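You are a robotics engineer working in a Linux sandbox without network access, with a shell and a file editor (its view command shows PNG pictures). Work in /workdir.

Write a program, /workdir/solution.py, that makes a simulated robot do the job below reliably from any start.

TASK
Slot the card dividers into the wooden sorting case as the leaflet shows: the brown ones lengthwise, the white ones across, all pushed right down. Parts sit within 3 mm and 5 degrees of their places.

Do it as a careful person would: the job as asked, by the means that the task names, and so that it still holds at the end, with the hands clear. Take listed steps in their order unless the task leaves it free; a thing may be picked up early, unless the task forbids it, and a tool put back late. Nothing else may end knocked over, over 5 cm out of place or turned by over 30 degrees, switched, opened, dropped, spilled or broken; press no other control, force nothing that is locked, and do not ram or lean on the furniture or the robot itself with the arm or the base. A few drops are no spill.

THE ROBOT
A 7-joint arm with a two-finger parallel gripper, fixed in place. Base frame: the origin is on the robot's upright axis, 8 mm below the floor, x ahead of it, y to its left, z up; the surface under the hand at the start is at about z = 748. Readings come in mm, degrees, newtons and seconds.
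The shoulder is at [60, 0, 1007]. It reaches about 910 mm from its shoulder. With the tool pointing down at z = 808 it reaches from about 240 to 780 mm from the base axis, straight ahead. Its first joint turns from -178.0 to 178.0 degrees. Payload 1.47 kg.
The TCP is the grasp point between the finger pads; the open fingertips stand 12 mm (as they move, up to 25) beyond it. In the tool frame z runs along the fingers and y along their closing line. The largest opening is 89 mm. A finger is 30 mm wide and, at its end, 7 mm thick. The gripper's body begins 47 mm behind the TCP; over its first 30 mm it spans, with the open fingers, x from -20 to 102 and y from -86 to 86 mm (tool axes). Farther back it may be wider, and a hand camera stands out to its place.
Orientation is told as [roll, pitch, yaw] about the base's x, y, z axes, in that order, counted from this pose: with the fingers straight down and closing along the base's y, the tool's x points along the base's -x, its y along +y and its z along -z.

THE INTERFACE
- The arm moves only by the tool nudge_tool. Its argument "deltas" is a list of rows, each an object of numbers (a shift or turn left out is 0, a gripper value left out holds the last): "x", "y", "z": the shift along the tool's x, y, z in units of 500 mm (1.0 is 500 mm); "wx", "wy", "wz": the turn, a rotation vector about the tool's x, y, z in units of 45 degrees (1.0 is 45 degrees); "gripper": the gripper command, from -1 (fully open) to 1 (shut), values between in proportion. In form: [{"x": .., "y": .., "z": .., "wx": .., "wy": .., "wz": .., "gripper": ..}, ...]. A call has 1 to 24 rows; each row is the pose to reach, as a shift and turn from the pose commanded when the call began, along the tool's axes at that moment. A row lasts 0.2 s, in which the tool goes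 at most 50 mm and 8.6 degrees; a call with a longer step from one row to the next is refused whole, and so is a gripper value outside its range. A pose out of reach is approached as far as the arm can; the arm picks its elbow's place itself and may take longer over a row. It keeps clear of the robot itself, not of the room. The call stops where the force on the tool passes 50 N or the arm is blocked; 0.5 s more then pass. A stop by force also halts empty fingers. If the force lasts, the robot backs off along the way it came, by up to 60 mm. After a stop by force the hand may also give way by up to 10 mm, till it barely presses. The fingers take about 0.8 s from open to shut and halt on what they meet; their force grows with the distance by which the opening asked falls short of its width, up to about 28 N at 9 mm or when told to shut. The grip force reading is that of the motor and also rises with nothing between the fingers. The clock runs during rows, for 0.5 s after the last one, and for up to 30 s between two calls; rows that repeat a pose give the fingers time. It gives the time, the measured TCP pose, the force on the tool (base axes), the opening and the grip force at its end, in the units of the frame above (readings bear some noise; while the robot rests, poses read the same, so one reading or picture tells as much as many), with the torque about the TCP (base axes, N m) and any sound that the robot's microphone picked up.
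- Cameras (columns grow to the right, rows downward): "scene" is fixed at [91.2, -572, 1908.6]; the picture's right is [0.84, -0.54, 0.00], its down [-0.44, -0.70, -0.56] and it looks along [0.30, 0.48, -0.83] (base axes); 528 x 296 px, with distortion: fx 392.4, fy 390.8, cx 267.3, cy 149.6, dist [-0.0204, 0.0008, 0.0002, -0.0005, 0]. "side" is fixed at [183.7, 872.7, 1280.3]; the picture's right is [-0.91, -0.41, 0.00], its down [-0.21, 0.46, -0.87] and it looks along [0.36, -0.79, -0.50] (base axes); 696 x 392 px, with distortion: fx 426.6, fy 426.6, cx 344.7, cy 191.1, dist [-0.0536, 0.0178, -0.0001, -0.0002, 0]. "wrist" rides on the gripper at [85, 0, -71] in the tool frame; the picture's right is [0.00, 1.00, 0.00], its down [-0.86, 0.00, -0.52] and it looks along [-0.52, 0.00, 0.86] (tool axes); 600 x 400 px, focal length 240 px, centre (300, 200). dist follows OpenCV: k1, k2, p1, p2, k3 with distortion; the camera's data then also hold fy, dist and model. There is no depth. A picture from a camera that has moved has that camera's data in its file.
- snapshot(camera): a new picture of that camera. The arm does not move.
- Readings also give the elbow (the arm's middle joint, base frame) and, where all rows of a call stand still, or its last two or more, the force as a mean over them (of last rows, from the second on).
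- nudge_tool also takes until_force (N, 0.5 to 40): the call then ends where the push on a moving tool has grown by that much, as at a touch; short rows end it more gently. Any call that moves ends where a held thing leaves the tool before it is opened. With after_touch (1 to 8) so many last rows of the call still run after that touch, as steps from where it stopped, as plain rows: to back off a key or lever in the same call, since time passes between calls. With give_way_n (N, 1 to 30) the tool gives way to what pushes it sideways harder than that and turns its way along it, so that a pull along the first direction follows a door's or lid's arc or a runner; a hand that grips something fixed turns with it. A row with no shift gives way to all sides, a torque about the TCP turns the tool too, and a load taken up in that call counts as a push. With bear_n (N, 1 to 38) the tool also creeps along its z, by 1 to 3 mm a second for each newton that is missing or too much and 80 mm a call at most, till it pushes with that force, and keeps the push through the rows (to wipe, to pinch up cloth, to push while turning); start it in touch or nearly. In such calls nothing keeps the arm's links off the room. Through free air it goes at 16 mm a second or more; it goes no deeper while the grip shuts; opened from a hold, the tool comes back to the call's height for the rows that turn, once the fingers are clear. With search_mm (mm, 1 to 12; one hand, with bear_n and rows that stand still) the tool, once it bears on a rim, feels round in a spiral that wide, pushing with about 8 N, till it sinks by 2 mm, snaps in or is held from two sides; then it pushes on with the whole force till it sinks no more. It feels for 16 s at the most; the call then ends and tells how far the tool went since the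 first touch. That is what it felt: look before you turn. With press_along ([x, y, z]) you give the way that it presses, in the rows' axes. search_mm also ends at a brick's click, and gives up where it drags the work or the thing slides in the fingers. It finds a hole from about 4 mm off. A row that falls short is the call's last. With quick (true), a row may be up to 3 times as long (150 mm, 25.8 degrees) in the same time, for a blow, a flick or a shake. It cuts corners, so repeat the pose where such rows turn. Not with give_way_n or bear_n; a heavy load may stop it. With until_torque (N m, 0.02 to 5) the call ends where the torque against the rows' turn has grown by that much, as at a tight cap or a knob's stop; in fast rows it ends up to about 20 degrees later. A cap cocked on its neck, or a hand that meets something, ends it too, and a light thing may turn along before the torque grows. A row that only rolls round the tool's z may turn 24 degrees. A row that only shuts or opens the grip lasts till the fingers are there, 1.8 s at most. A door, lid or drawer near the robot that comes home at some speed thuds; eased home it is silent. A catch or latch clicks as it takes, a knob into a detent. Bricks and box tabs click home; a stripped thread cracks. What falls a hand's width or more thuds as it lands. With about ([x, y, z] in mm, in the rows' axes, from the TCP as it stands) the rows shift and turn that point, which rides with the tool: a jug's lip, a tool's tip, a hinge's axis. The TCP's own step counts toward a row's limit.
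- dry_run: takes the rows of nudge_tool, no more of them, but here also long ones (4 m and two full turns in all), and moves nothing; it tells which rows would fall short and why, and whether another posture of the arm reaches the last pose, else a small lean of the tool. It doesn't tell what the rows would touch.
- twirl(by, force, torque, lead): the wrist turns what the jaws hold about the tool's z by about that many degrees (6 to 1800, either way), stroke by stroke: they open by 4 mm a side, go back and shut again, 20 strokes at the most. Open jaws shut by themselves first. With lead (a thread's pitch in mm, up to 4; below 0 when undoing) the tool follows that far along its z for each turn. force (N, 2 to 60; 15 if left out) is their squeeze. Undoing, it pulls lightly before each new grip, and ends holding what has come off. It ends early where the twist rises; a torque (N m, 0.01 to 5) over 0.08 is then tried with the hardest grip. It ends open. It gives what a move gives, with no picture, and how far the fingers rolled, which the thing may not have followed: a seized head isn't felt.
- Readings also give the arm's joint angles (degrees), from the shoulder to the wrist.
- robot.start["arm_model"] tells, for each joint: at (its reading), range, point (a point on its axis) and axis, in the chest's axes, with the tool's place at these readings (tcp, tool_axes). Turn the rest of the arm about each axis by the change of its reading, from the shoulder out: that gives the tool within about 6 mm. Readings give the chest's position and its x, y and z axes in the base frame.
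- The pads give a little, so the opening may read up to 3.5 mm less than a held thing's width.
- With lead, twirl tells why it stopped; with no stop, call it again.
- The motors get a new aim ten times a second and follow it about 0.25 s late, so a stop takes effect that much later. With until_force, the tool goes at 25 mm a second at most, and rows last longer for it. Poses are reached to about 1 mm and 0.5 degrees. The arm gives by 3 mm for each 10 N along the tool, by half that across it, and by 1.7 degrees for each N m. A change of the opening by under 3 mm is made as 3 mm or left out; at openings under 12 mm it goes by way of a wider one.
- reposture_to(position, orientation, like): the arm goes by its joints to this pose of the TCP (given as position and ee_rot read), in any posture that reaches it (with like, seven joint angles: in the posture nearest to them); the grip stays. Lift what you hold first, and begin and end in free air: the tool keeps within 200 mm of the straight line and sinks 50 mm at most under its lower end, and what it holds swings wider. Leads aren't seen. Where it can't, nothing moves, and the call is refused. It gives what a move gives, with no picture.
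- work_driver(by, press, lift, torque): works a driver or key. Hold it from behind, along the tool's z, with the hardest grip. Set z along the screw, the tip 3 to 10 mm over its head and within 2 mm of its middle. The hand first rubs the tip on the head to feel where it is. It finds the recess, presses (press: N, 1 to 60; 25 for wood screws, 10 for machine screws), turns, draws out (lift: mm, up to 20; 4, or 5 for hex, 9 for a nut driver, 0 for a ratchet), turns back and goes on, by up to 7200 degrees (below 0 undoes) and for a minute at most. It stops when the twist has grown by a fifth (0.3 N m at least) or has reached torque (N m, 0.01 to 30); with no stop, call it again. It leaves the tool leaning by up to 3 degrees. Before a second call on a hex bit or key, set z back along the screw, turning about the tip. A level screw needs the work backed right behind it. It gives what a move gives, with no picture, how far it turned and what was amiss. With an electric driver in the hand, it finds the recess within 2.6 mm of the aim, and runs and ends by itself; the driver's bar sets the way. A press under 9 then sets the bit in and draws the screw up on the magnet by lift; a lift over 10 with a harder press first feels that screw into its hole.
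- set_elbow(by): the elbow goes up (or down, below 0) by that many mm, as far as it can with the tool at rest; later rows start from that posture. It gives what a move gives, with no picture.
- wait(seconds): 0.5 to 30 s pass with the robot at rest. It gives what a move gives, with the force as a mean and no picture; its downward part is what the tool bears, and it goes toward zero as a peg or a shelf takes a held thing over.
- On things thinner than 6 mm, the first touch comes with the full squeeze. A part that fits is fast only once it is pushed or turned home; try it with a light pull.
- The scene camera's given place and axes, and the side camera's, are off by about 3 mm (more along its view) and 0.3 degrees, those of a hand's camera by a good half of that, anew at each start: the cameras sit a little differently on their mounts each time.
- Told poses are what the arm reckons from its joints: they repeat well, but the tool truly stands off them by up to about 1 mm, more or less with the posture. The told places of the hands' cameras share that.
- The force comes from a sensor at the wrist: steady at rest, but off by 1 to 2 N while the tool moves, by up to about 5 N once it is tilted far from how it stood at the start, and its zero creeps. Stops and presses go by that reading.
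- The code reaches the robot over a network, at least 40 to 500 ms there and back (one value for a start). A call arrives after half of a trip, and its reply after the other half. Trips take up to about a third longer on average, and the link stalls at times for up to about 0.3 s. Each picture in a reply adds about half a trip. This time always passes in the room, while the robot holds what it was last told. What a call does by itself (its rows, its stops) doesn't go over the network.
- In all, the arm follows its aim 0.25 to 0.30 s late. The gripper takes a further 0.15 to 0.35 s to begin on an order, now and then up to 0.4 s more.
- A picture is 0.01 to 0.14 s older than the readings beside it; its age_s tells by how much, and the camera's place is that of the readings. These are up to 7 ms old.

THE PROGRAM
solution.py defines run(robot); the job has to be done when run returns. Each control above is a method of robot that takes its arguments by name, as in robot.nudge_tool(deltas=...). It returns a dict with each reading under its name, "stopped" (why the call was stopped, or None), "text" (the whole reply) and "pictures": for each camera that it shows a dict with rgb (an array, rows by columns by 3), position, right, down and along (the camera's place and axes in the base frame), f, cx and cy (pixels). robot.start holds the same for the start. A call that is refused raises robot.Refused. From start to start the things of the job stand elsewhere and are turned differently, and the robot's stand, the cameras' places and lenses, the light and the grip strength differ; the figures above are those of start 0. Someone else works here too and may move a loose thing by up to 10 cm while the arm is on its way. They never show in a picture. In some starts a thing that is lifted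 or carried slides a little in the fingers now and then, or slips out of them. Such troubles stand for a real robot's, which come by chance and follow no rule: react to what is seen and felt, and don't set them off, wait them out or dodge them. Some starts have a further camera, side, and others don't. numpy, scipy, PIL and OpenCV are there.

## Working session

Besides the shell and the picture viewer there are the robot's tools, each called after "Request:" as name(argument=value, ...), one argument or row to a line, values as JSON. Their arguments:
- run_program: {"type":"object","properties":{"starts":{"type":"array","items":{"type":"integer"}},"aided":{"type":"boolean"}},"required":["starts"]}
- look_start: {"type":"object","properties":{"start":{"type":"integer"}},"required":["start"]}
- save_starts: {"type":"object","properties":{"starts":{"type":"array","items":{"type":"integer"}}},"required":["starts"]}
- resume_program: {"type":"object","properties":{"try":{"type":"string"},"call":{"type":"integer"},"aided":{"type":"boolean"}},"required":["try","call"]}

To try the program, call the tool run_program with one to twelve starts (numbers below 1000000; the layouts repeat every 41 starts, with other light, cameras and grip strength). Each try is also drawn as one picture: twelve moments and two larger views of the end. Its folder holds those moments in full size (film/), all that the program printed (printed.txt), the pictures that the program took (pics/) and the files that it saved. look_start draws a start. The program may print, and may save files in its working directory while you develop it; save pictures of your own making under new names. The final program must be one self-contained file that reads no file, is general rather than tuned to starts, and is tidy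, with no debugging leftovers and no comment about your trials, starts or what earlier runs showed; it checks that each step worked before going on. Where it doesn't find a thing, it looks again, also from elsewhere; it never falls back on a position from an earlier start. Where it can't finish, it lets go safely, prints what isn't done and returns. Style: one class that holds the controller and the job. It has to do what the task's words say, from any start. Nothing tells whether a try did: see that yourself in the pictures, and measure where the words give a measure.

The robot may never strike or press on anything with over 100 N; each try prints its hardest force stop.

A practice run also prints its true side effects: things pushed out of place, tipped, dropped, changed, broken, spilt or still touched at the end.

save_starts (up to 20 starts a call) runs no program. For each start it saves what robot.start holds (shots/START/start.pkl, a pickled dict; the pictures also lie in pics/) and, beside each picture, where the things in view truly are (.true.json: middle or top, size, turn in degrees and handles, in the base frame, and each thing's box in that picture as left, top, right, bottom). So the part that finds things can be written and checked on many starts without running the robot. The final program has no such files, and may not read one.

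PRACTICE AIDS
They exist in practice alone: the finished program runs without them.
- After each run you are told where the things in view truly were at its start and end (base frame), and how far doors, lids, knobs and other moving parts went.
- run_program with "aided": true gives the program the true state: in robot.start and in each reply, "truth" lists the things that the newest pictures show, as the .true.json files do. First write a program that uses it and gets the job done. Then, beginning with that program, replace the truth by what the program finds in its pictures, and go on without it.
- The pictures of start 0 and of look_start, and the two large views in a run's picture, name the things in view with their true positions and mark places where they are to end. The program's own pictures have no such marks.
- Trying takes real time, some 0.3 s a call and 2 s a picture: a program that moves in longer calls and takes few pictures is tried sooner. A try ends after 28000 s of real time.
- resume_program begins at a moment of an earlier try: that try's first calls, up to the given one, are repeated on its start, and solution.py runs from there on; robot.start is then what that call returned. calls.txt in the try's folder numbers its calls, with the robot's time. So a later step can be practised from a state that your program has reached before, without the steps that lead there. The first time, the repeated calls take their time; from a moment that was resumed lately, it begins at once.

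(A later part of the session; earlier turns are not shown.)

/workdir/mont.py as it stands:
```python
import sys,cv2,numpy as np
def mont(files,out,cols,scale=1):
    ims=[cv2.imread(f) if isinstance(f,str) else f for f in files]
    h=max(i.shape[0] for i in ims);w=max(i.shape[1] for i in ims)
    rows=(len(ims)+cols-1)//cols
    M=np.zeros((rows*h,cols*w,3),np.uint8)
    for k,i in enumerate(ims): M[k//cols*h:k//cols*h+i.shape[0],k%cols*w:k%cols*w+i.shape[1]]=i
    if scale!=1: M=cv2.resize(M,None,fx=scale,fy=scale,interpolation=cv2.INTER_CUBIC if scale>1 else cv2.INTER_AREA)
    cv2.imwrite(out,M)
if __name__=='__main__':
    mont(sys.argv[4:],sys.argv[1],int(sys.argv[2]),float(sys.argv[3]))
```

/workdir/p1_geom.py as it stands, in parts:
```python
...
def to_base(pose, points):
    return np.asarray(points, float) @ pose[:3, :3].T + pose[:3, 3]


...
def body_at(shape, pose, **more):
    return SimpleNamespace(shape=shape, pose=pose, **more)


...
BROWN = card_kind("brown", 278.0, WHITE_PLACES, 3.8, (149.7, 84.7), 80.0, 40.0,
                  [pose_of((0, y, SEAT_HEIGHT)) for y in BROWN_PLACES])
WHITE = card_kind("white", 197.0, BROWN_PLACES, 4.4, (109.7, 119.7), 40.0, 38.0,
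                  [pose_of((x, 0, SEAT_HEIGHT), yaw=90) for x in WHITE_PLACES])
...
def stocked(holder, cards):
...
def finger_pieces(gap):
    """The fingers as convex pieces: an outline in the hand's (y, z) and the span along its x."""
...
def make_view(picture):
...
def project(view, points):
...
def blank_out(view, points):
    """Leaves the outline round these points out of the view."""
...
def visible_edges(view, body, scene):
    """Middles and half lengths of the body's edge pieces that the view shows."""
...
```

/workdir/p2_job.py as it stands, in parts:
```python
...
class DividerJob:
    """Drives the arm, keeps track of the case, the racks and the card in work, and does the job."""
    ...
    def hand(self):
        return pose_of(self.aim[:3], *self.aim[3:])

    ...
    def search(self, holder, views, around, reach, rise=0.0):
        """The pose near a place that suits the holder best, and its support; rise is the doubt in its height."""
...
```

Request:
run_program(
  starts=[1,7,16,17,18,19,20,21,22,23,24,25],
  aided=true,
)

```text
start 1: the program ran to its end; ended at 384 s after 221 calls; force stops 0; side effects: none; picture: runs/011_start1/film.png
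truly, at the start (base frame, mm): wooden sorting case middle [349.0, 438.0, 766.0], turned -38.0 degrees; long divider middle [81.0, 655.0, 780.0], turned 45.0 degrees; long divider middle [109.0, 627.0, 780.0], turned 45.0 degrees; long divider middle [137.0, 598.0, 780.0], turned 45.0 degrees; long divider middle [165.0, 570.0, 780.0], turned 45.0 degrees; short divider middle [502.0, 271.0, 780.0], turned 47.0 degrees; short divider middle [530.0, 245.0, 780.0], turned 47.0 degrees; short divider middle [558.0, 219.0, 780.0], turned 47.0 degrees; short divider middle [585.0, 193.0, 780.0], turned 47.0 degrees; short divider middle [613.0, 167.0, 780.0], turned 47.0 degrees; short divider middle [641.0, 141.0, 780.0], turned 47.0 degrees; short divider rack middle [571.0, 206.0, 755.0], turned -43.0 degrees
truly, at the end (base frame, mm): wooden sorting case middle [349.0, 438.0, 766.0], turned -38.0 degrees; long divider middle [386.0, 485.0, 778.0], turned 142.0 degrees; long divider middle [361.0, 454.0, 778.0], turned 142.0 degrees; long divider middle [337.0, 423.0, 778.0], turned 142.0 degrees; long divider middle [312.0, 391.0, 778.0], turned 142.0 degrees; short divider middle [427.0, 376.0, 778.0], turned 51.0 degrees; short divider middle [396.0, 401.0, 778.0], turned 51.0 degrees; short divider middle [364.0, 425.0, 778.0], turned 52.0 degrees; short divider middle [334.0, 451.0, 778.0], turned 52.0 degrees; short divider middle [302.0, 476.0, 778.0], turned 52.0 degrees; short divider middle [271.0, 501.0, 778.0], turned 51.0 degrees; divider leaflet middle [583.0, 556.0, 874.0], turned -41.0 degrees; long divider rack middle [123.0, 612.0, 755.0], turned -45.0 degrees; short divider rack middle [572.0, 206.0, 755.0], turned -43.0 degrees

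start 7: the program ran to its end; ended at 301 s after 176 calls; force stops 0; side effects: none; picture: runs/011_start7/film.png
truly, at the start (base frame, mm): wooden sorting case middle [267.0, 572.0, 762.0], turned -115.0 degrees; long divider middle [-8.0, 787.0, 776.0], turned 38.0 degrees; long divider middle [16.0, 756.0, 776.0], turned 38.0 degrees; long divider middle [40.0, 724.0, 776.0], turned 38.0 degrees; long divider middle [65.0, 692.0, 776.0], turned 38.0 degrees; short divider middle [461.0, 476.0, 776.0], turned 60.0 degrees; short divider middle [494.0, 458.0, 776.0], turned 60.0 degrees; short divider middle [527.0, 439.0, 776.0], turned 60.0 degrees; short divider middle [560.0, 420.0, 776.0], turned 60.0 degrees; short divider middle [593.0, 401.0, 776.0], turned 60.0 degrees; short divider middle [626.0, 382.0, 776.0], turned 60.0 degrees; short divider rack middle [544.0, 429.0, 751.0], turned -30.0 degrees
truly, at the end (base frame, mm): wooden sorting case middle [267.0, 572.0, 762.0], turned -115.0 degrees; long divider middle [321.0, 546.0, 774.0], turned 65.0 degrees; long divider middle [285.0, 563.0, 774.0], turned 65.0 degrees; long divider middle [248.0, 580.0, 774.0], turned 65.0 degrees; long divider middle [213.0, 597.0, 774.0], turned 65.0 degrees; short divider middle [224.0, 480.0, 774.0], turned 155.0 degrees; short divider middle [240.0, 517.0, 774.0], turned 155.0 degrees; short divider middle [258.0, 553.0, 774.0], turned 155.0 degrees; short divider middle [534.0, 435.0, 767.0], turned 60.0 degrees; short divider middle [594.0, 400.0, 776.0], turned 60.0 degrees; short divider middle [627.0, 381.0, 776.0], turned 60.0 degrees; short divider rack middle [544.0, 429.0, 751.0], turned -30.0 degrees
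NOT DONE lost

start 16: the program ran to its end; ended at 374 s after 220 calls; force stops 0; side effects: none; picture: runs/011_start16/film.png
truly, at the start (base frame, mm): wooden sorting case middle [384.0, 484.0, 774.0], turned -151.0 degrees; long divider middle [196.0, 750.0, 788.0], turned 24.0 degrees; long divider middle [212.0, 713.0, 788.0], turned 24.0 degrees; long divider middle [228.0, 677.0, 788.0], turned 24.0 degrees; long divider middle [244.0, 640.0, 788.0], turned 24.0 degrees; short divider middle [453.0, 305.0, 788.0], turned 36.0 degrees; short divider middle [475.0, 275.0, 788.0], turned 36.0 degrees; short divider middle [498.0, 244.0, 788.0], turned 36.0 degrees; short divider middle [520.0, 214.0, 788.0], turned 36.0 degrees; short divider middle [543.0, 183.0, 788.0], turned 36.0 degrees; short divider middle [565.0, 152.0, 788.0], turned 36.0 degrees; short divider rack middle [509.0, 229.0, 763.0], turned -54.0 degrees
truly, at the end (base frame, mm): wooden sorting case middle [384.0, 485.0, 774.0], turned -151.0 degrees; long divider middle [412.0, 433.0, 786.0], turned 29.0 degrees; long divider middle [393.0, 468.0, 786.0], turned 29.0 degrees; long divider middle [374.0, 503.0, 786.0], turned 29.0 degrees; long divider middle [354.0, 538.0, 786.0], turned 29.0 degrees; short divider middle [296.0, 437.0, 786.0], turned 119.0 degrees; short divider middle [331.0, 456.0, 786.0], turned 119.0 degrees; short divider middle [365.0, 476.0, 786.0], turned 119.0 degrees; short divider middle [401.0, 495.0, 786.0], turned 119.0 degrees; short divider middle [436.0, 515.0, 786.0], turned 119.0 degrees; short divider middle [471.0, 534.0, 786.0], turned 119.0 degrees; long divider rack middle [220.0, 695.0, 763.0], turned -66.0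 degrees; short divider rack middle [508.0, 230.0, 763.0], turned -54.0 degrees; divider leaflet middle [722.0, 566.0, 881.0], turned -64.0 degrees

start 17: the program ran to its end; ended at 102 s after 62 calls; force stops 0; side effects: none; picture: runs/011_start17/film.png
truly, at the start (base frame, mm): wooden sorting case middle [502.0, 223.0, 774.0], turned -160.0 degrees; long divider middle [428.0, 582.0, 788.0], turned 16.0 degrees; long divider middle [439.0, 543.0, 788.0], turned 16.0 degrees; long divider middle [449.0, 505.0, 788.0], turned 16.0 degrees; long divider middle [460.0, 466.0, 788.0], turned 16.0 degrees; short divider middle [546.0, 35.0, 788.0], turned 0.0 degrees; short divider middle [546.0, -3.0, 788.0], turned 0.0 degrees; short divider middle [546.0, -41.0, 788.0], turned 0.0 degrees; short divider middle [545.0, -79.0, 788.0], turned 0.0 degrees; short divider middle [545.0, -117.0, 788.0], turned 0.0 degrees; short divider middle [545.0, -155.0, 788.0], turned 0.0 degrees; long divider rack middle [444.0, 524.0, 763.0], turned -74.0 degrees
truly, at the end (base frame, mm): wooden sorting case middle [502.0, 223.0, 774.0], turned -160.0 degrees; long divider middle [428.0, 582.0, 788.0], turned 16.0 degrees; long divider middle [439.0, 543.0, 788.0], turned 16.0 degrees; long divider middle [449.0, 505.0, 788.0], turned 16.0 degrees; long divider middle [482.0, 279.0, 786.0], turned 20.0 degrees; short divider middle [546.0, 35.0, 788.0], turned 0.0 degrees; short divider middle [546.0, -3.0, 788.0], turned 0.0 degrees; short divider middle [546.0, -41.0, 788.0], turned 0.0 degrees; short divider middle [545.0, -79.0, 788.0], turned 0.0 degrees; short divider middle [545.0, -117.0, 788.0], turned 0.0 degrees; short divider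 middle [545.0, -155.0, 788.0], turned 0.0 degrees; long divider rack middle [444.0, 524.0, 763.0], turned -74.0 degrees
NOT DONE lost

start 18: the program ran to its end; ended at 401 s after 220 calls; force stops 0; side effects: none; picture: runs/011_start18/film.png
truly, at the start (base frame, mm): wooden sorting case middle [375.0, 547.0, 773.0], turned -58.0 degrees; long divider middle [132.0, 769.0, 787.0], turned 42.0 degrees; long divider middle [159.0, 740.0, 787.0], turned 42.0 degrees; long divider middle [186.0, 710.0, 787.0], turned 42.0 degrees; long divider middle [213.0, 680.0, 787.0], turned 42.0 degrees; short divider middle [526.0, 392.0, 787.0], turned 33.0 degrees; short divider middle [547.0, 360.0, 787.0], turned 33.0 degrees; short divider middle [568.0, 328.0, 787.0], turned 33.0 degrees; short divider middle [589.0, 296.0, 787.0], turned 33.0 degrees; short divider middle [610.0, 265.0, 787.0], turned 33.0 degrees; short divider middle [631.0, 233.0, 787.0], turned 33.0 degrees; short divider rack middle [578.0, 312.0, 762.0], turned -57.0 degrees
truly, at the end (base frame, mm): wooden sorting case middle [375.0, 547.0, 773.0], turned -58.0 degrees; long divider middle [427.0, 578.0, 785.0], turned 122.0 degrees; long divider middle [393.0, 557.0, 785.0], turned 122.0 degrees; long divider middle [359.0, 536.0, 785.0], turned 122.0 degrees; long divider middle [325.0, 515.0, 785.0], turned 122.0 degrees; short divider middle [429.0, 461.0, 785.0], turned 32.0 degrees; short divider middle [408.0, 495.0, 785.0], turned 32.0 degrees; short divider middle [387.0, 529.0, 785.0], turned 31.0 degrees; short divider middle [366.0, 563.0, 785.0], turned 31.0 degrees; short divider middle [345.0, 597.0, 785.0], turned 32.0 degrees; short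 divider middle [324.0, 631.0, 785.0], turned 32.0 degrees; divider leaflet middle [638.0, 637.0, 881.0], turned -50.0 degrees; long divider rack middle [173.0, 724.0, 762.0], turned -48.0 degrees; short divider rack middle [579.0, 312.0, 762.0], turned -57.0 degrees

start 19: the program ran to its end; ended at 377 s after 217 calls; force stops 0; side effects: none; picture: runs/011_start19/film.png
truly, at the start (base frame, mm): wooden sorting case middle [252.0, 401.0, 765.0], turned 135.0 degrees; long divider middle [17.0, 676.0, 779.0], turned 39.0 degrees; long divider middle [42.0, 645.0, 779.0], turned 39.0 degrees; long divider middle [67.0, 614.0, 779.0], turned 39.0 degrees; long divider middle [92.0, 583.0, 779.0], turned 39.0 degrees; short divider middle [442.0, 289.0, 779.0], turned 40.0 degrees; short divider middle [467.0, 260.0, 779.0], turned 40.0 degrees; short divider middle [491.0, 231.0, 779.0], turned 40.0 degrees; short divider middle [516.0, 202.0, 779.0], turned 40.0 degrees; short divider middle [540.0, 173.0, 779.0], turned 40.0 degrees; short divider middle [565.0, 144.0, 779.0], turned 40.0 degrees; divider leaflet middle [597.0, 580.0, 873.0], turned -35.0 degrees; short divider rack middle [503.0, 216.0, 754.0], turned -50.0 degrees
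truly, at the end (base frame, mm): wooden sorting case middle [252.0, 401.0, 765.0], turned 135.0 degrees; long divider middle [295.0, 444.0, 777.0], turned 135.0 degrees; long divider middle [267.0, 416.0, 777.0], turned 135.0 degrees; long divider middle [239.0, 387.0, 777.0], turned 135.0 degrees; long divider middle [211.0, 359.0, 777.0], turned 135.0 degrees; short divider middle [323.0, 331.0, 777.0], turned 45.0 degrees; short divider middle [296.0, 360.0, 777.0], turned 45.0 degrees; short divider middle [267.0, 387.0, 777.0], turned 45.0 degrees; short divider middle [238.0, 416.0, 777.0], turned 46.0 degrees; short divider middle [210.0, 444.0, 777.0], turned 45.0 degrees; short divider middle [182.0, 472.0, 777.0], turned 45.0 degrees; short divider rack middle [503.0, 217.0, 754.0], turned -50.0 degrees; long divider rack middle [54.0, 630.0, 754.0], turned -52.0 degrees; divider leaflet middle [597.0, 580.0, 873.0], turned -35.0 degrees

start 20: the program ran to its end; ended at 416 s after 217 calls; force stops 0; side effects: none; picture: runs/011_start20/film.png
truly, at the start (base frame, mm): wooden sorting case middle [443.0, 100.0, 771.0], turned 156.0 degrees; long divider middle [446.0, 464.0, 785.0], turned -2.0 degrees; long divider middle [445.0, 424.0, 785.0], turned -2.0 degrees; long divider middle [443.0, 384.0, 785.0], turned -2.0 degrees; long divider middle [441.0, 344.0, 785.0], turned -2.0 degrees; short divider middle [518.0, -110.0, 785.0], turned -4.0 degrees; short divider middle [516.0, -148.0, 785.0], turned -4.0 degrees; short divider middle [513.0, -186.0, 785.0], turned -4.0 degrees; short divider middle [510.0, -224.0, 785.0], turned -4.0 degrees; short divider middle [507.0, -261.0, 785.0], turned -4.0 degrees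; short divider middle [505.0, -299.0, 785.0], turned -4.0 degrees; short divider rack middle [512.0, -205.0, 760.0], turned -94.0 degrees
truly, at the end (base frame, mm): wooden sorting case middle [444.0, 100.0, 771.0], turned 156.0 degrees; long divider middle [469.0, 155.0, 783.0], turned -24.0 degrees; long divider middle [453.0, 118.0, 783.0], turned -24.0 degrees; long divider middle [437.0, 82.0, 783.0], turned -24.0 degrees; long divider middle [420.0, 45.0, 783.0], turned -24.0 degrees; short divider middle [535.0, 58.0, 783.0], turned 66.0 degrees; short divider middle [499.0, 75.0, 783.0], turned 66.0 degrees; short divider middle [462.0, 92.0, 783.0], turned 66.0 degrees; short divider middle [427.0, 108.0, 783.0], turned 66.0 degrees; short divider middle [390.0, 125.0, 783.0], turned 65.0 degrees; short divider middle [354.0, 141.0, 783.0], turned 66.0 degrees; long divider rack middle [444.0, 403.0, 760.0], turned -92.0 degrees; short divider rack middle [512.0, -205.0, 760.0], turned -94.0 degrees; divider leaflet middle [817.0, 74.0, 879.0], turned -88.0 degrees

start 21: the program ran to its end; ended at 421 s after 218 calls; force stops 0; side effects: none; picture: runs/011_start21/film.png
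truly, at the start (base frame, mm): wooden sorting case middle [242.0, 495.0, 762.0], turned -28.0 degrees; long divider middle [-29.0, 676.0, 776.0], turned 58.0 degrees; long divider middle [5.0, 655.0, 776.0], turned 58.0 degrees; long divider middle [39.0, 634.0, 776.0], turned 58.0 degrees; long divider middle [73.0, 613.0, 776.0], turned 58.0 degrees; short divider middle [409.0, 349.0, 776.0], turned 57.0 degrees; short divider middle [441.0, 328.0, 776.0], turned 57.0 degrees; short divider middle [473.0, 308.0, 776.0], turned 57.0 degrees; short divider middle [505.0, 287.0, 776.0], turned 57.0 degrees; short divider middle [537.0, 267.0, 776.0], turned 57.0 degrees; short divider middle [569.0, 246.0, 776.0], turned 57.0 degrees; short divider rack middle [489.0, 298.0, 751.0], turned -33.0 degrees
truly, at the end (base frame, mm): wooden sorting case middle [241.0, 496.0, 762.0], turned -28.0 degrees; long divider middle [269.0, 550.0, 774.0], turned 152.0 degrees; long divider middle [250.0, 515.0, 774.0], turned 152.0 degrees; long divider middle [231.0, 479.0, 774.0], turned 152.0 degrees; long divider middle [212.0, 444.0, 774.0], turned 152.0 degrees; short divider middle [329.0, 450.0, 774.0], turned 62.0 degrees; short divider middle [293.0, 469.0, 774.0], turned 62.0 degrees; short divider middle [258.0, 488.0, 774.0], turned 62.0 degrees; short divider middle [223.0, 507.0, 774.0], turned 62.0 degrees; short divider middle [188.0, 526.0, 774.0], turned 62.0 degrees; short divider middle [152.0, 544.0, 774.0], turned 62.0 degrees; divider leaflet middle [468.0, 682.0, 870.0], turned -23.0 degrees; long divider rack middle [22.0, 645.0, 751.0], turned -32.0 degrees; short divider rack middle [490.0, 297.0, 751.0], turned -33.0 degrees

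start 22: the program ran to its end; ended at 327 s after 201 calls; force stops 0; side effects: none; picture: runs/011_start22/film.png
truly, at the start (base frame, mm): wooden sorting case middle [494.0, 177.0, 771.0], turned 17.0 degrees; long divider middle [408.0, 520.0, 785.0], turned 13.0 degrees; long divider middle [417.0, 481.0, 785.0], turned 13.0 degrees; long divider middle [426.0, 442.0, 785.0], turned 13.0 degrees; long divider middle [436.0, 404.0, 785.0], turned 13.0 degrees; short divider middle [503.0, -18.0, 785.0], turned 23.0 degrees; short divider middle [518.0, -53.0, 785.0], turned 23.0 degrees; short divider middle [533.0, -88.0, 785.0], turned 23.0 degrees; short divider middle [547.0, -123.0, 785.0], turned 23.0 degrees; short divider middle [562.0, -158.0, 785.0], turned 23.0 degrees; short divider middle [577.0, -193.0, 785.0], turned 23.0 degrees; short divider rack middle [540.0, -105.0, 760.0], turned -67.0 degrees
truly, at the end (base frame, mm): wooden sorting case middle [496.0, 178.0, 771.0], turned 17.0 degrees; long divider middle [514.0, 121.0, 783.0], turned 17.0 degrees; long divider middle [502.0, 160.0, 783.0], turned 17.0 degrees; long divider middle [491.0, 198.0, 783.0], turned 17.0 degrees; long divider middle [479.0, 236.0, 783.0], turned 17.0 degrees; short divider middle [400.0, 150.0, 783.0], turned 107.0 degrees; short divider middle [439.0, 161.0, 783.0], turned 107.0 degrees; short divider middle [478.0, 173.0, 783.0], turned 107.0 degrees; short divider middle [515.0, 185.0, 783.0], turned 107.0 degrees; short divider middle [561.0, -51.0, 785.0], turned 49.0 degrees; short divider middle [577.0, -191.0, 785.0], turned 23.0 degrees; short divider rack middle [539.0, -104.0, 760.0], turned -67.0 degrees; divider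 leaflet middle [835.0, 215.0, 878.0], turned -87.0 degrees
NOT DONE lost

start 23: the program ran to its end; ended at 367 s after 213 calls; force stops 0; side effects: none; picture: runs/011_start23/film.png
truly, at the start (base frame, mm): wooden sorting case middle [425.0, 156.0, 771.0], turned -16.0 degrees; long divider middle [414.0, 493.0, 785.0], turned -2.0 degrees; long divider middle [412.0, 453.0, 785.0], turned -2.0 degrees; long divider middle [411.0, 413.0, 785.0], turned -2.0 degrees; long divider middle [409.0, 374.0, 785.0], turned -2.0 degrees; short divider middle [457.0, -65.0, 785.0], turned 16.0 degrees; short divider middle [468.0, -102.0, 785.0], turned 16.0 degrees; short divider middle [479.0, -138.0, 785.0], turned 16.0 degrees; short divider middle [489.0, -175.0, 785.0], turned 16.0 degrees; short divider middle [500.0, -211.0, 785.0], turned 16.0 degrees; short divider middle [511.0, -248.0, 785.0], turned 16.0 degrees; long divider rack middle [412.0, 433.0, 760.0], turned -92.0 degrees
truly, at the end (base frame, mm): wooden sorting case middle [426.0, 156.0, 771.0], turned -16.0 degrees; long divider middle [443.0, 214.0, 783.0], turned -16.0 degrees; long divider middle [432.0, 176.0, 783.0], turned -16.0 degrees; long divider middle [421.0, 137.0, 783.0], turned -16.0 degrees; long divider middle [410.0, 99.0, 783.0], turned -16.0 degrees; short divider middle [523.0, 129.0, 783.0], turned 74.0 degrees; short divider middle [484.0, 140.0, 783.0], turned 74.0 degrees; short divider middle [446.0, 151.0, 783.0], turned 74.0 degrees; short divider middle [407.0, 162.0, 783.0], turned 75.0 degrees; short divider middle [368.0, 173.0, 783.0], turned 74.0 degrees; short divider middle [510.0, -246.0, 785.0], turned 16.0 degrees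; short divider rack middle [484.0, -155.0, 760.0], turned -74.0 degrees
NOT DONE lost

start 24: the program ran to its end; ended at 424 s after 222 calls; force stops 0; side effects: none; picture: runs/011_start24/film.png
truly, at the start (base frame, mm): wooden sorting case middle [470.0, 196.0, 759.0], turned -25.0 degrees; long divider middle [467.0, 538.0, 773.0], turned 5.0 degrees; long divider middle [471.0, 499.0, 773.0], turned 5.0 degrees; long divider middle [474.0, 459.0, 773.0], turned 5.0 degrees; long divider middle [477.0, 419.0, 773.0], turned 5.0 degrees; short divider middle [468.0, -29.0, 773.0], turned -3.0 degrees; short divider middle [466.0, -67.0, 773.0], turned -3.0 degrees; short divider middle [464.0, -105.0, 773.0], turned -3.0 degrees; short divider middle [462.0, -143.0, 773.0], turned -3.0 degrees; short divider middle [460.0, -181.0, 773.0], turned -3.0 degrees; short divider middle [458.0, -219.0, 773.0], turned -3.0 degrees; short divider rack middle [463.0, -124.0, 748.0], turned -93.0 degrees
truly, at the end (base frame, mm): wooden sorting case middle [470.0, 196.0, 759.0], turned -25.0 degrees; long divider middle [496.0, 250.0, 771.0], turned -25.0 degrees; long divider middle [479.0, 214.0, 771.0], turned -25.0 degrees; long divider middle [463.0, 178.0, 771.0], turned -25.0 degrees; long divider middle [446.0, 141.0, 771.0], turned -25.0 degrees; short divider middle [562.0, 154.0, 771.0], turned 66.0 degrees; short divider middle [525.0, 171.0, 771.0], turned 65.0 degrees; short divider middle [489.0, 187.0, 771.0], turned 65.0 degrees; short divider middle [453.0, 205.0, 771.0], turned 66.0 degrees; short divider middle [416.0, 221.0, 771.0], turned 66.0 degrees; short divider middle [380.0, 238.0, 771.0], turned 66.0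 degrees; divider leaflet middle [788.0, 158.0, 867.0], turned -93.0 degrees; long divider rack middle [472.0, 478.0, 748.0], turned -85.0 degrees; short divider rack middle [463.0, -124.0, 748.0], turned -93.0 degrees

start 25: the program ran to its end; ended at 397 s after 229 calls; force stops 0; side effects: none; picture: runs/011_start25/film.png
truly, at the start (base frame, mm): wooden sorting case middle [339.0, 334.0, 767.0], turned 37.0 degrees; long divider middle [182.0, 616.0, 781.0], turned 35.0 degrees; long divider middle [206.0, 583.0, 781.0], turned 35.0 degrees; long divider middle [229.0, 550.0, 781.0], turned 35.0 degrees; long divider middle [252.0, 518.0, 781.0], turned 35.0 degrees; short divider middle [509.0, 161.0, 781.0], turned 37.0 degrees; short divider middle [532.0, 131.0, 781.0], turned 37.0 degrees; short divider middle [555.0, 101.0, 781.0], turned 37.0 degrees; short divider middle [578.0, 70.0, 781.0], turned 37.0 degrees; short divider middle [601.0, 40.0, 781.0], turned 37.0 degrees; short divider middle [624.0, 10.0, 781.0], turned 37.0 degrees; long divider rack middle [217.0, 567.0, 756.0], turned -55.0 degrees
truly, at the end (base frame, mm): wooden sorting case middle [339.0, 334.0, 767.0], turned 37.0 degrees; long divider middle [375.0, 287.0, 779.0], turned 37.0 degrees; long divider middle [351.0, 319.0, 779.0], turned 37.0 degrees; long divider middle [326.0, 351.0, 779.0], turned 37.0 degrees; long divider middle [302.0, 382.0, 779.0], turned 37.0 degrees; short divider middle [258.0, 274.0, 779.0], turned 127.0 degrees; short divider middle [290.0, 299.0, 779.0], turned 127.0 degrees; short divider middle [322.0, 323.0, 779.0], turned 127.0 degrees; short divider middle [354.0, 347.0, 779.0], turned 127.0 degrees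; short divider middle [386.0, 371.0, 779.0], turned 127.0 degrees; short divider middle [418.0, 395.0, 779.0], turned 127.0 degrees; long divider rack middle [217.0, 566.0, 756.0], turned -55.0 degrees; divider leaflet middle [685.0, 480.0, 874.0], turned -68.0 degrees; short divider rack middle [566.0, 86.0, 756.0], turned -53.0 degrees
```

```bash
cd /workdir && cat > rep.py <<'EOF'
import sys,glob,re,numpy as np
for d in sorted(sum([glob.glob('runs/'+a+'*') for a in sys.argv[1:]],[])):
    L=open(d+'/dev.txt').read().split('\n'); o=[]; lo=1
    for l in L:
        w=l.split()
        if len(w)<4: 
            if l: o.append(l)
            continue
        if w[3]=='search':
            m=re.search(r' (\d+) (\d\.\d+)',l); n,q=int(m[1]),float(m[2])
            if n==1: lo=min(lo,q)
            if (q<.7 and w[2]!='p5') or (n>1 and w[2] not in('p2','p5')): o.append(l)
        elif w[3]=='insert':
            if abs(float(w[6]))>2 or w[4]!='0' or w[5]!='0': o.append(l)
        elif w[3]=='held':
            a=[np.array(x.split(),float) for x in re.findall(r'\[(.*?)\]',l)]
            if abs(a[0][2]+6)>2.5 and abs(a[0][0])<20 or len(a)>1 and (np.abs(a[0][:3]-a[1]).max()>3 or w[-1]!='0'): o.append(l)
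        elif w[3]!='.': o.append(l)
    print(d[5:],'low',lo,' | '.join(re.sub(' +',' ',' '.join(x.split()[1:])) for x in o))
EOF
python3 rep.py 011
```

```text
011_start1 low 0.78 c31 p7 held [-0.4 0. -6.2 -0.2 0. -0.1] true [-1.2 0.4 -4.9] 1 | c147 p25 insert 0 0 38.5 | c150 p25 insert 1.2 0 -0.2 | c221 p38 END 10
011_start16 low 0.75 c51 p10 insert 0 0 5.2 | c89 p16 insert 0 0 38.0 | c92 p16 insert 1.2 0 -0.5 | c166 p28 held [ 0. 0. -5.8 0.1 0.1 0.2] true [ -1.7 -0.6 -10.7] 0 | c168 p28 insert 0 0 5.5 | c220 p38 END 10
011_start17 low 0.82 c47 p9 >> stopped in row 6: the held thing left the tool; the commanded pose is now the measured one [449.2, 505.4, 871.7] [0.0, 0.0, -164.0] | c48 p9 LOST [ 449.4 505.4 919.8 0. 0. -164. ] | c62 p13 END 1
011_start18 low 0.75 c87 p16 held [-35.6 0. -19.2 -0. -19.9 0.1] true [-37. 0. -17.4] 1 | c184 p31 insert 0 0 38.1 | c187 p31 insert 1.2 0 -0.7 | c220 p38 END 10
011_start19 low 0.76 c217 p38 END 10
011_start20 low 0.79 c68 p13 held [ 0. 0. -6.4 0. 0.1 0.1] true [ -0.9 -0.4 -10.9] 0 | c70 p13 insert 0 0 4.3 | c144 p25 held [-0.1 0. -6. -0.1 -0.1 0.1] true [-0.6 -0.2 -6.4] 1 | c163 p28 held [ 0. 0. -5.8 -0.1 0.1 -0.1] true [ -1.9 0.1 -13.9] 0 | c165 p28 insert 0 0 8.6 | c182 p31 held [ 0. 0. -6. 0. -0.4 0.1] true [-1.3 -0.6 -6.1] 1 | c203 p34 insert 0 0 3.0 | c217 p38 END 10
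011_start21 low 0.82 c218 p38 END 10
011_start22 low 0.8 c33 p7 insert 0 0 4.6 | c50 p10 held [ 0.1 0. -5.5 -0. 0. -0.2] true [ 0.9 0.6 -12.6] 0 | c52 p10 insert 0 0 5.9 | c88 p16 held [ 0.4 0. -6.2 0.2 0.2 -0.1] true [ 1.3 -0.8 -12.2] 0 | c90 p16 insert 0 0 45.1 | c93 p16 insert 1.2 0 48.4 | c96 p16 insert -1.2 0 4.6 | c187 p30 >> stopped in row 6: the held thing left the tool; the commanded pose is now the measured one [558.9, 28.0, 917.1] [0.0, -0.1, -113.1] | c187 p30 LOST [ 558.9 28. 917.1 0. -0.1 -113.1] | c201 p34 END 8
011_start23 low 0.79 c126 p22 held [ 0.3 0. -5.9 -0.2 -0.1 0.2] true [ 0. -0.3 -10.9] 0 | c128 p22 insert 0 0 4.2 | c147 p25 insert 0 0 6.1 | c164 p28 held [ 0.1 0. -5.7 -0.1 -0. -0.1] true [ -0.1 -0.1 -11.6] 0 | c166 p28 insert 0 0 5.5 | c198 p33 >> stopped in row 6: the held thing left the tool; the commanded pose is now the measured one [510.1, -246.7, 871.3] [0.1, -0.2, -163.8] | c199 p33 LOST [ 510.2 -246.8 916.7 0.1 -0.2 -163.8] | c213 p37 END 9
011_start24 low 0.75 c34 p7 insert 0 0 40.8 | c37 p7 insert 1.2 0 -0.4 | c111 p19 held [ 0.1 0. -5.7 0.1 -0. -0. ] true [ -0.5 -0.6 -14. ] 0 | c113 p19 insert 0 0 6.5 | c222 p38 END 10
011_start25 low 0.78 c51 p10 insert 0 0 40.6 | c54 p10 insert 1.2 0 39.0 | c57 p10 insert -1.2 0 -0.6 | c95 p16 insert 0 0 39.7 | c98 p16 insert 1.2 0 41.9 | c101 p16 insert -1.2 0 -0.3 | c229 p38 END 10
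011_start7 low 0.79 c50 p10 held [ 0.6 0. -6. 0.1 -9.7 -0.2] true [ 0.4 -1.1 -12.3] 1 | c52 p10 insert 0 0 6.1 | c161 p27 >> stopped in row 1: the held thing left the tool; the commanded pose is now the measured one [560.4, 418.0, 878.6] [0.1, 0.0, -119.9] | c161 p27 LOST [ 560.4 418. 878.6 0.1 0. -119.9] | c176 p31 END 7
```

```bash
cd /workdir && python3 mont.py m1.png 3 0.9 $(for s in 010_start5 011_start7 011_start17 011_start22 011_start23; do ls runs/$s/pics/*wrist.png | tail -4 | head -3; done)
```

```text
(no output)
```

View /workdir/m1.png

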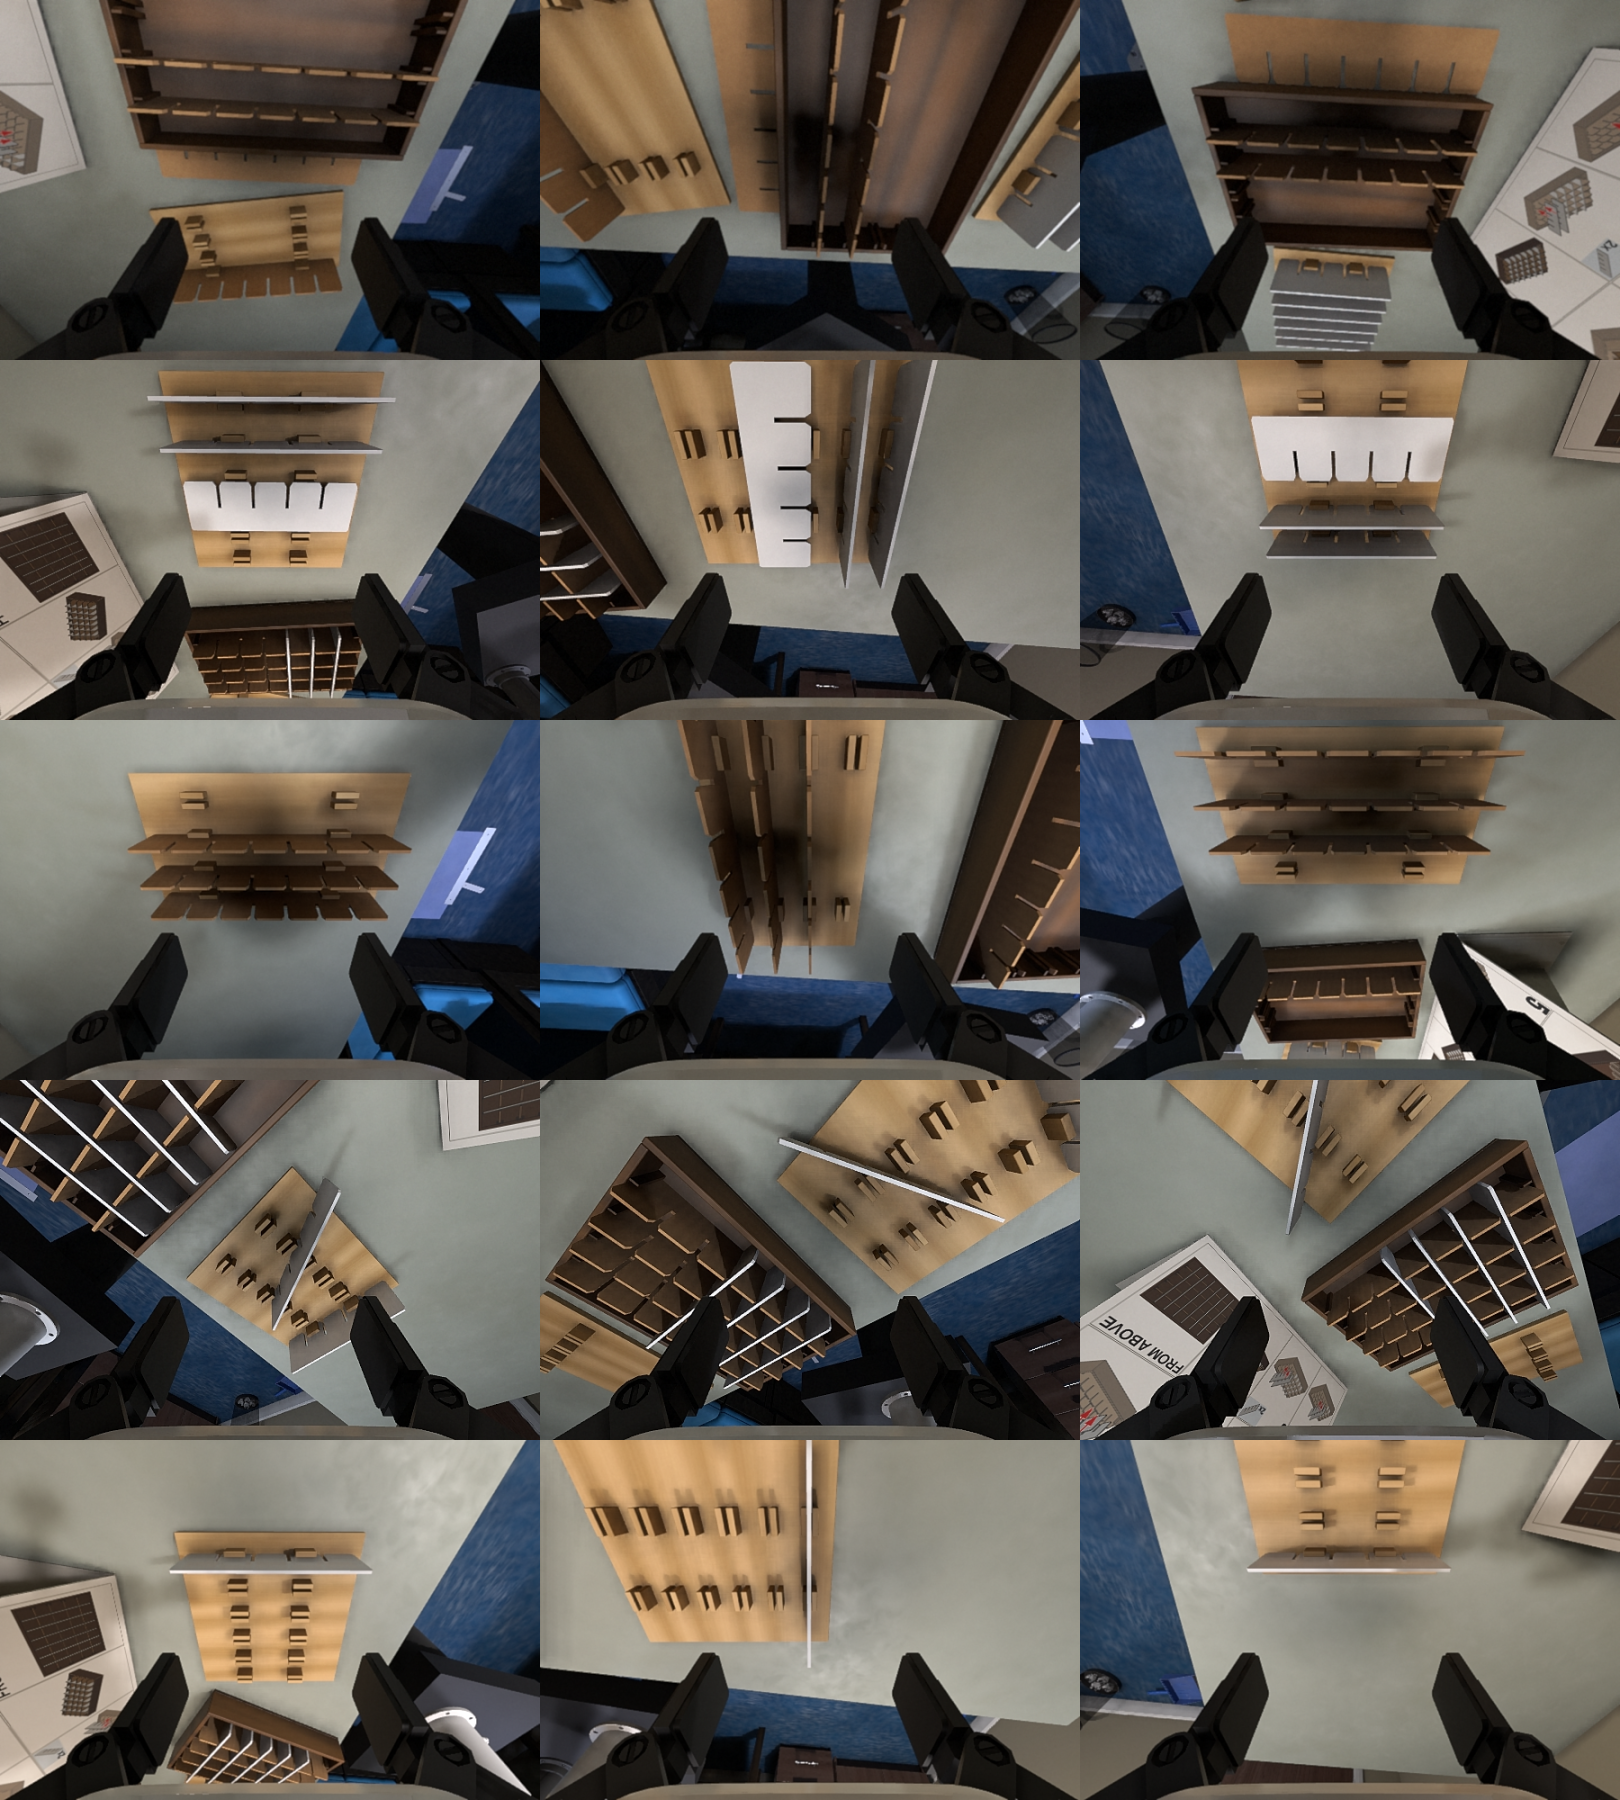

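```bash
cd /workdir
cat > dev.py <<'EOF'
import os; os.environ['OMP_NUM_THREADS']=os.environ['OPENBLAS_NUM_THREADS']='1'
import pickle,glob,json,cv2,numpy as np,time
exec(open('p1_geom.py').read()+open('p2_job.py').read())
from mont import mont
def loadpic(p):
    w={k:(np.array(v) if isinstance(v,list) else v) for k,v in json.load(open(p[:-3]+'json')).items()}; w['rgb']=cv2.imread(p)[...,::-1]; return w
def loadrun(d):
    L=pickle.load(open(d+'/log.pkl','rb')); P=[f for f in sorted(glob.glob(d+'/pics/*.png'),key=lambda f:int(os.path.basename(f).split('_')[0])) if '/000_' not in f]
    for l in L: l['f']=P[l['n']-1]
    return L
KIND={'brown':BROWN,'white':WHITE}
def getview(l):
    v=make_view(loadpic(l['f'])); v.hand=l['hand']; v.pose=v.told@l['mount']; v.free[372:]=0
    for o,sp in finger_pieces(l['gap']): blank_out(v,to_base(v.hand,[(x,y,z) for x in sp for y,z in o]))
    return v
_S=None
def getjob(l):
    global _S
    _S=_S or pickle.load(open('shots/0/start.pkl','rb'))
    j=DividerJob(SimpleNamespace(start=_S)); j.note=print
    for k in ('mount','table','held','aim','camera','shoulder'): setattr(j,k,l[k])
    for h,(P,c) in zip((j.case,*j.racks.values()),l['holders']): h.pose=P; stocked(h,[(KIND[k],p) for k,p in c])
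    if l.get('leaflet') is not None: j.leaflet.pose=l['leaflet']
    if l['card']: K=KIND[l['card'][0]]; j.card=body_at(K.shape,l['card'][1],kind=K)
    return j
def draw(v,bodies,scene=None,k=2,gamma=.7):
    im=cv2.resize((255*(v.rgb[...,::-1]/255)**gamma).astype('u1'),None,fx=k,fy=k,interpolation=cv2.INTER_CUBIC)
    for b in bodies:
        p,h=visible_edges(v,b,scene or bodies)
        if not len(p): continue
        for a,c in zip(project(v,p-h*.5),project(v,p+h*.5)):
            cv2.line(im,tuple(np.rint(((a+.5)*k-.5)*16).astype(int).tolist()),tuple(np.rint(((c+.5)*k-.5)*16).astype(int).tolist()),(0,255,0),1,cv2.LINE_AA,4)
    return im
def ps(P): return np.r_[P[:3,3],Rotation.from_matrix(P[:3,:3]).as_euler('xyz',degrees=True)].round(1)
np.set_printoptions(suppress=True,linewidth=200,precision=2)
EOF
cat > t7.py <<'EOF'
from dev import *
print(cv2.__version__, hasattr(cv2,'createLineSegmentDetector'))
L=loadrun('runs/011_start7'); print([t for t in L[-2]['truth'] if t.get('tilt',0)>5])
L=loadrun('runs/011_start22'); print([t for t in L[-2]['truth'] if t.get('tilt',0)>5 or 'leaf' in t['name']])
ims=[]
for d,i in (('011_start20',28),('011_start22',10),('011_start18',16),('011_start24',19),('011_start21',34),('011_start7',10)):
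    l=loadrun('runs/'+d)[i]; v=getview(l); j=getjob(l); ims.append(draw(v,[body_at(j.card.shape,v.hand@j.held)])[:,450:750])
mont(ims,'m1.png',6)
EOF
python3 t7.py
```

```text
4.12.0 True
[{'name': 'short divider', 'centre': [534.0, 435.0, 767.0], 'size': [197.0, 3.0, 62.0], 'yaw': 60.0, 'tilt': 90, 'foot_top_z': [765.0, 768.0]}]
[{'name': 'divider leaflet', 'centre': [835.0, 215.0, 878.0], 'size': [420.0, 193.0, 265.0], 'yaw': -87.0, 'tilt': 0, 'foot_top_z': [746.0, 1011.0]}]
```

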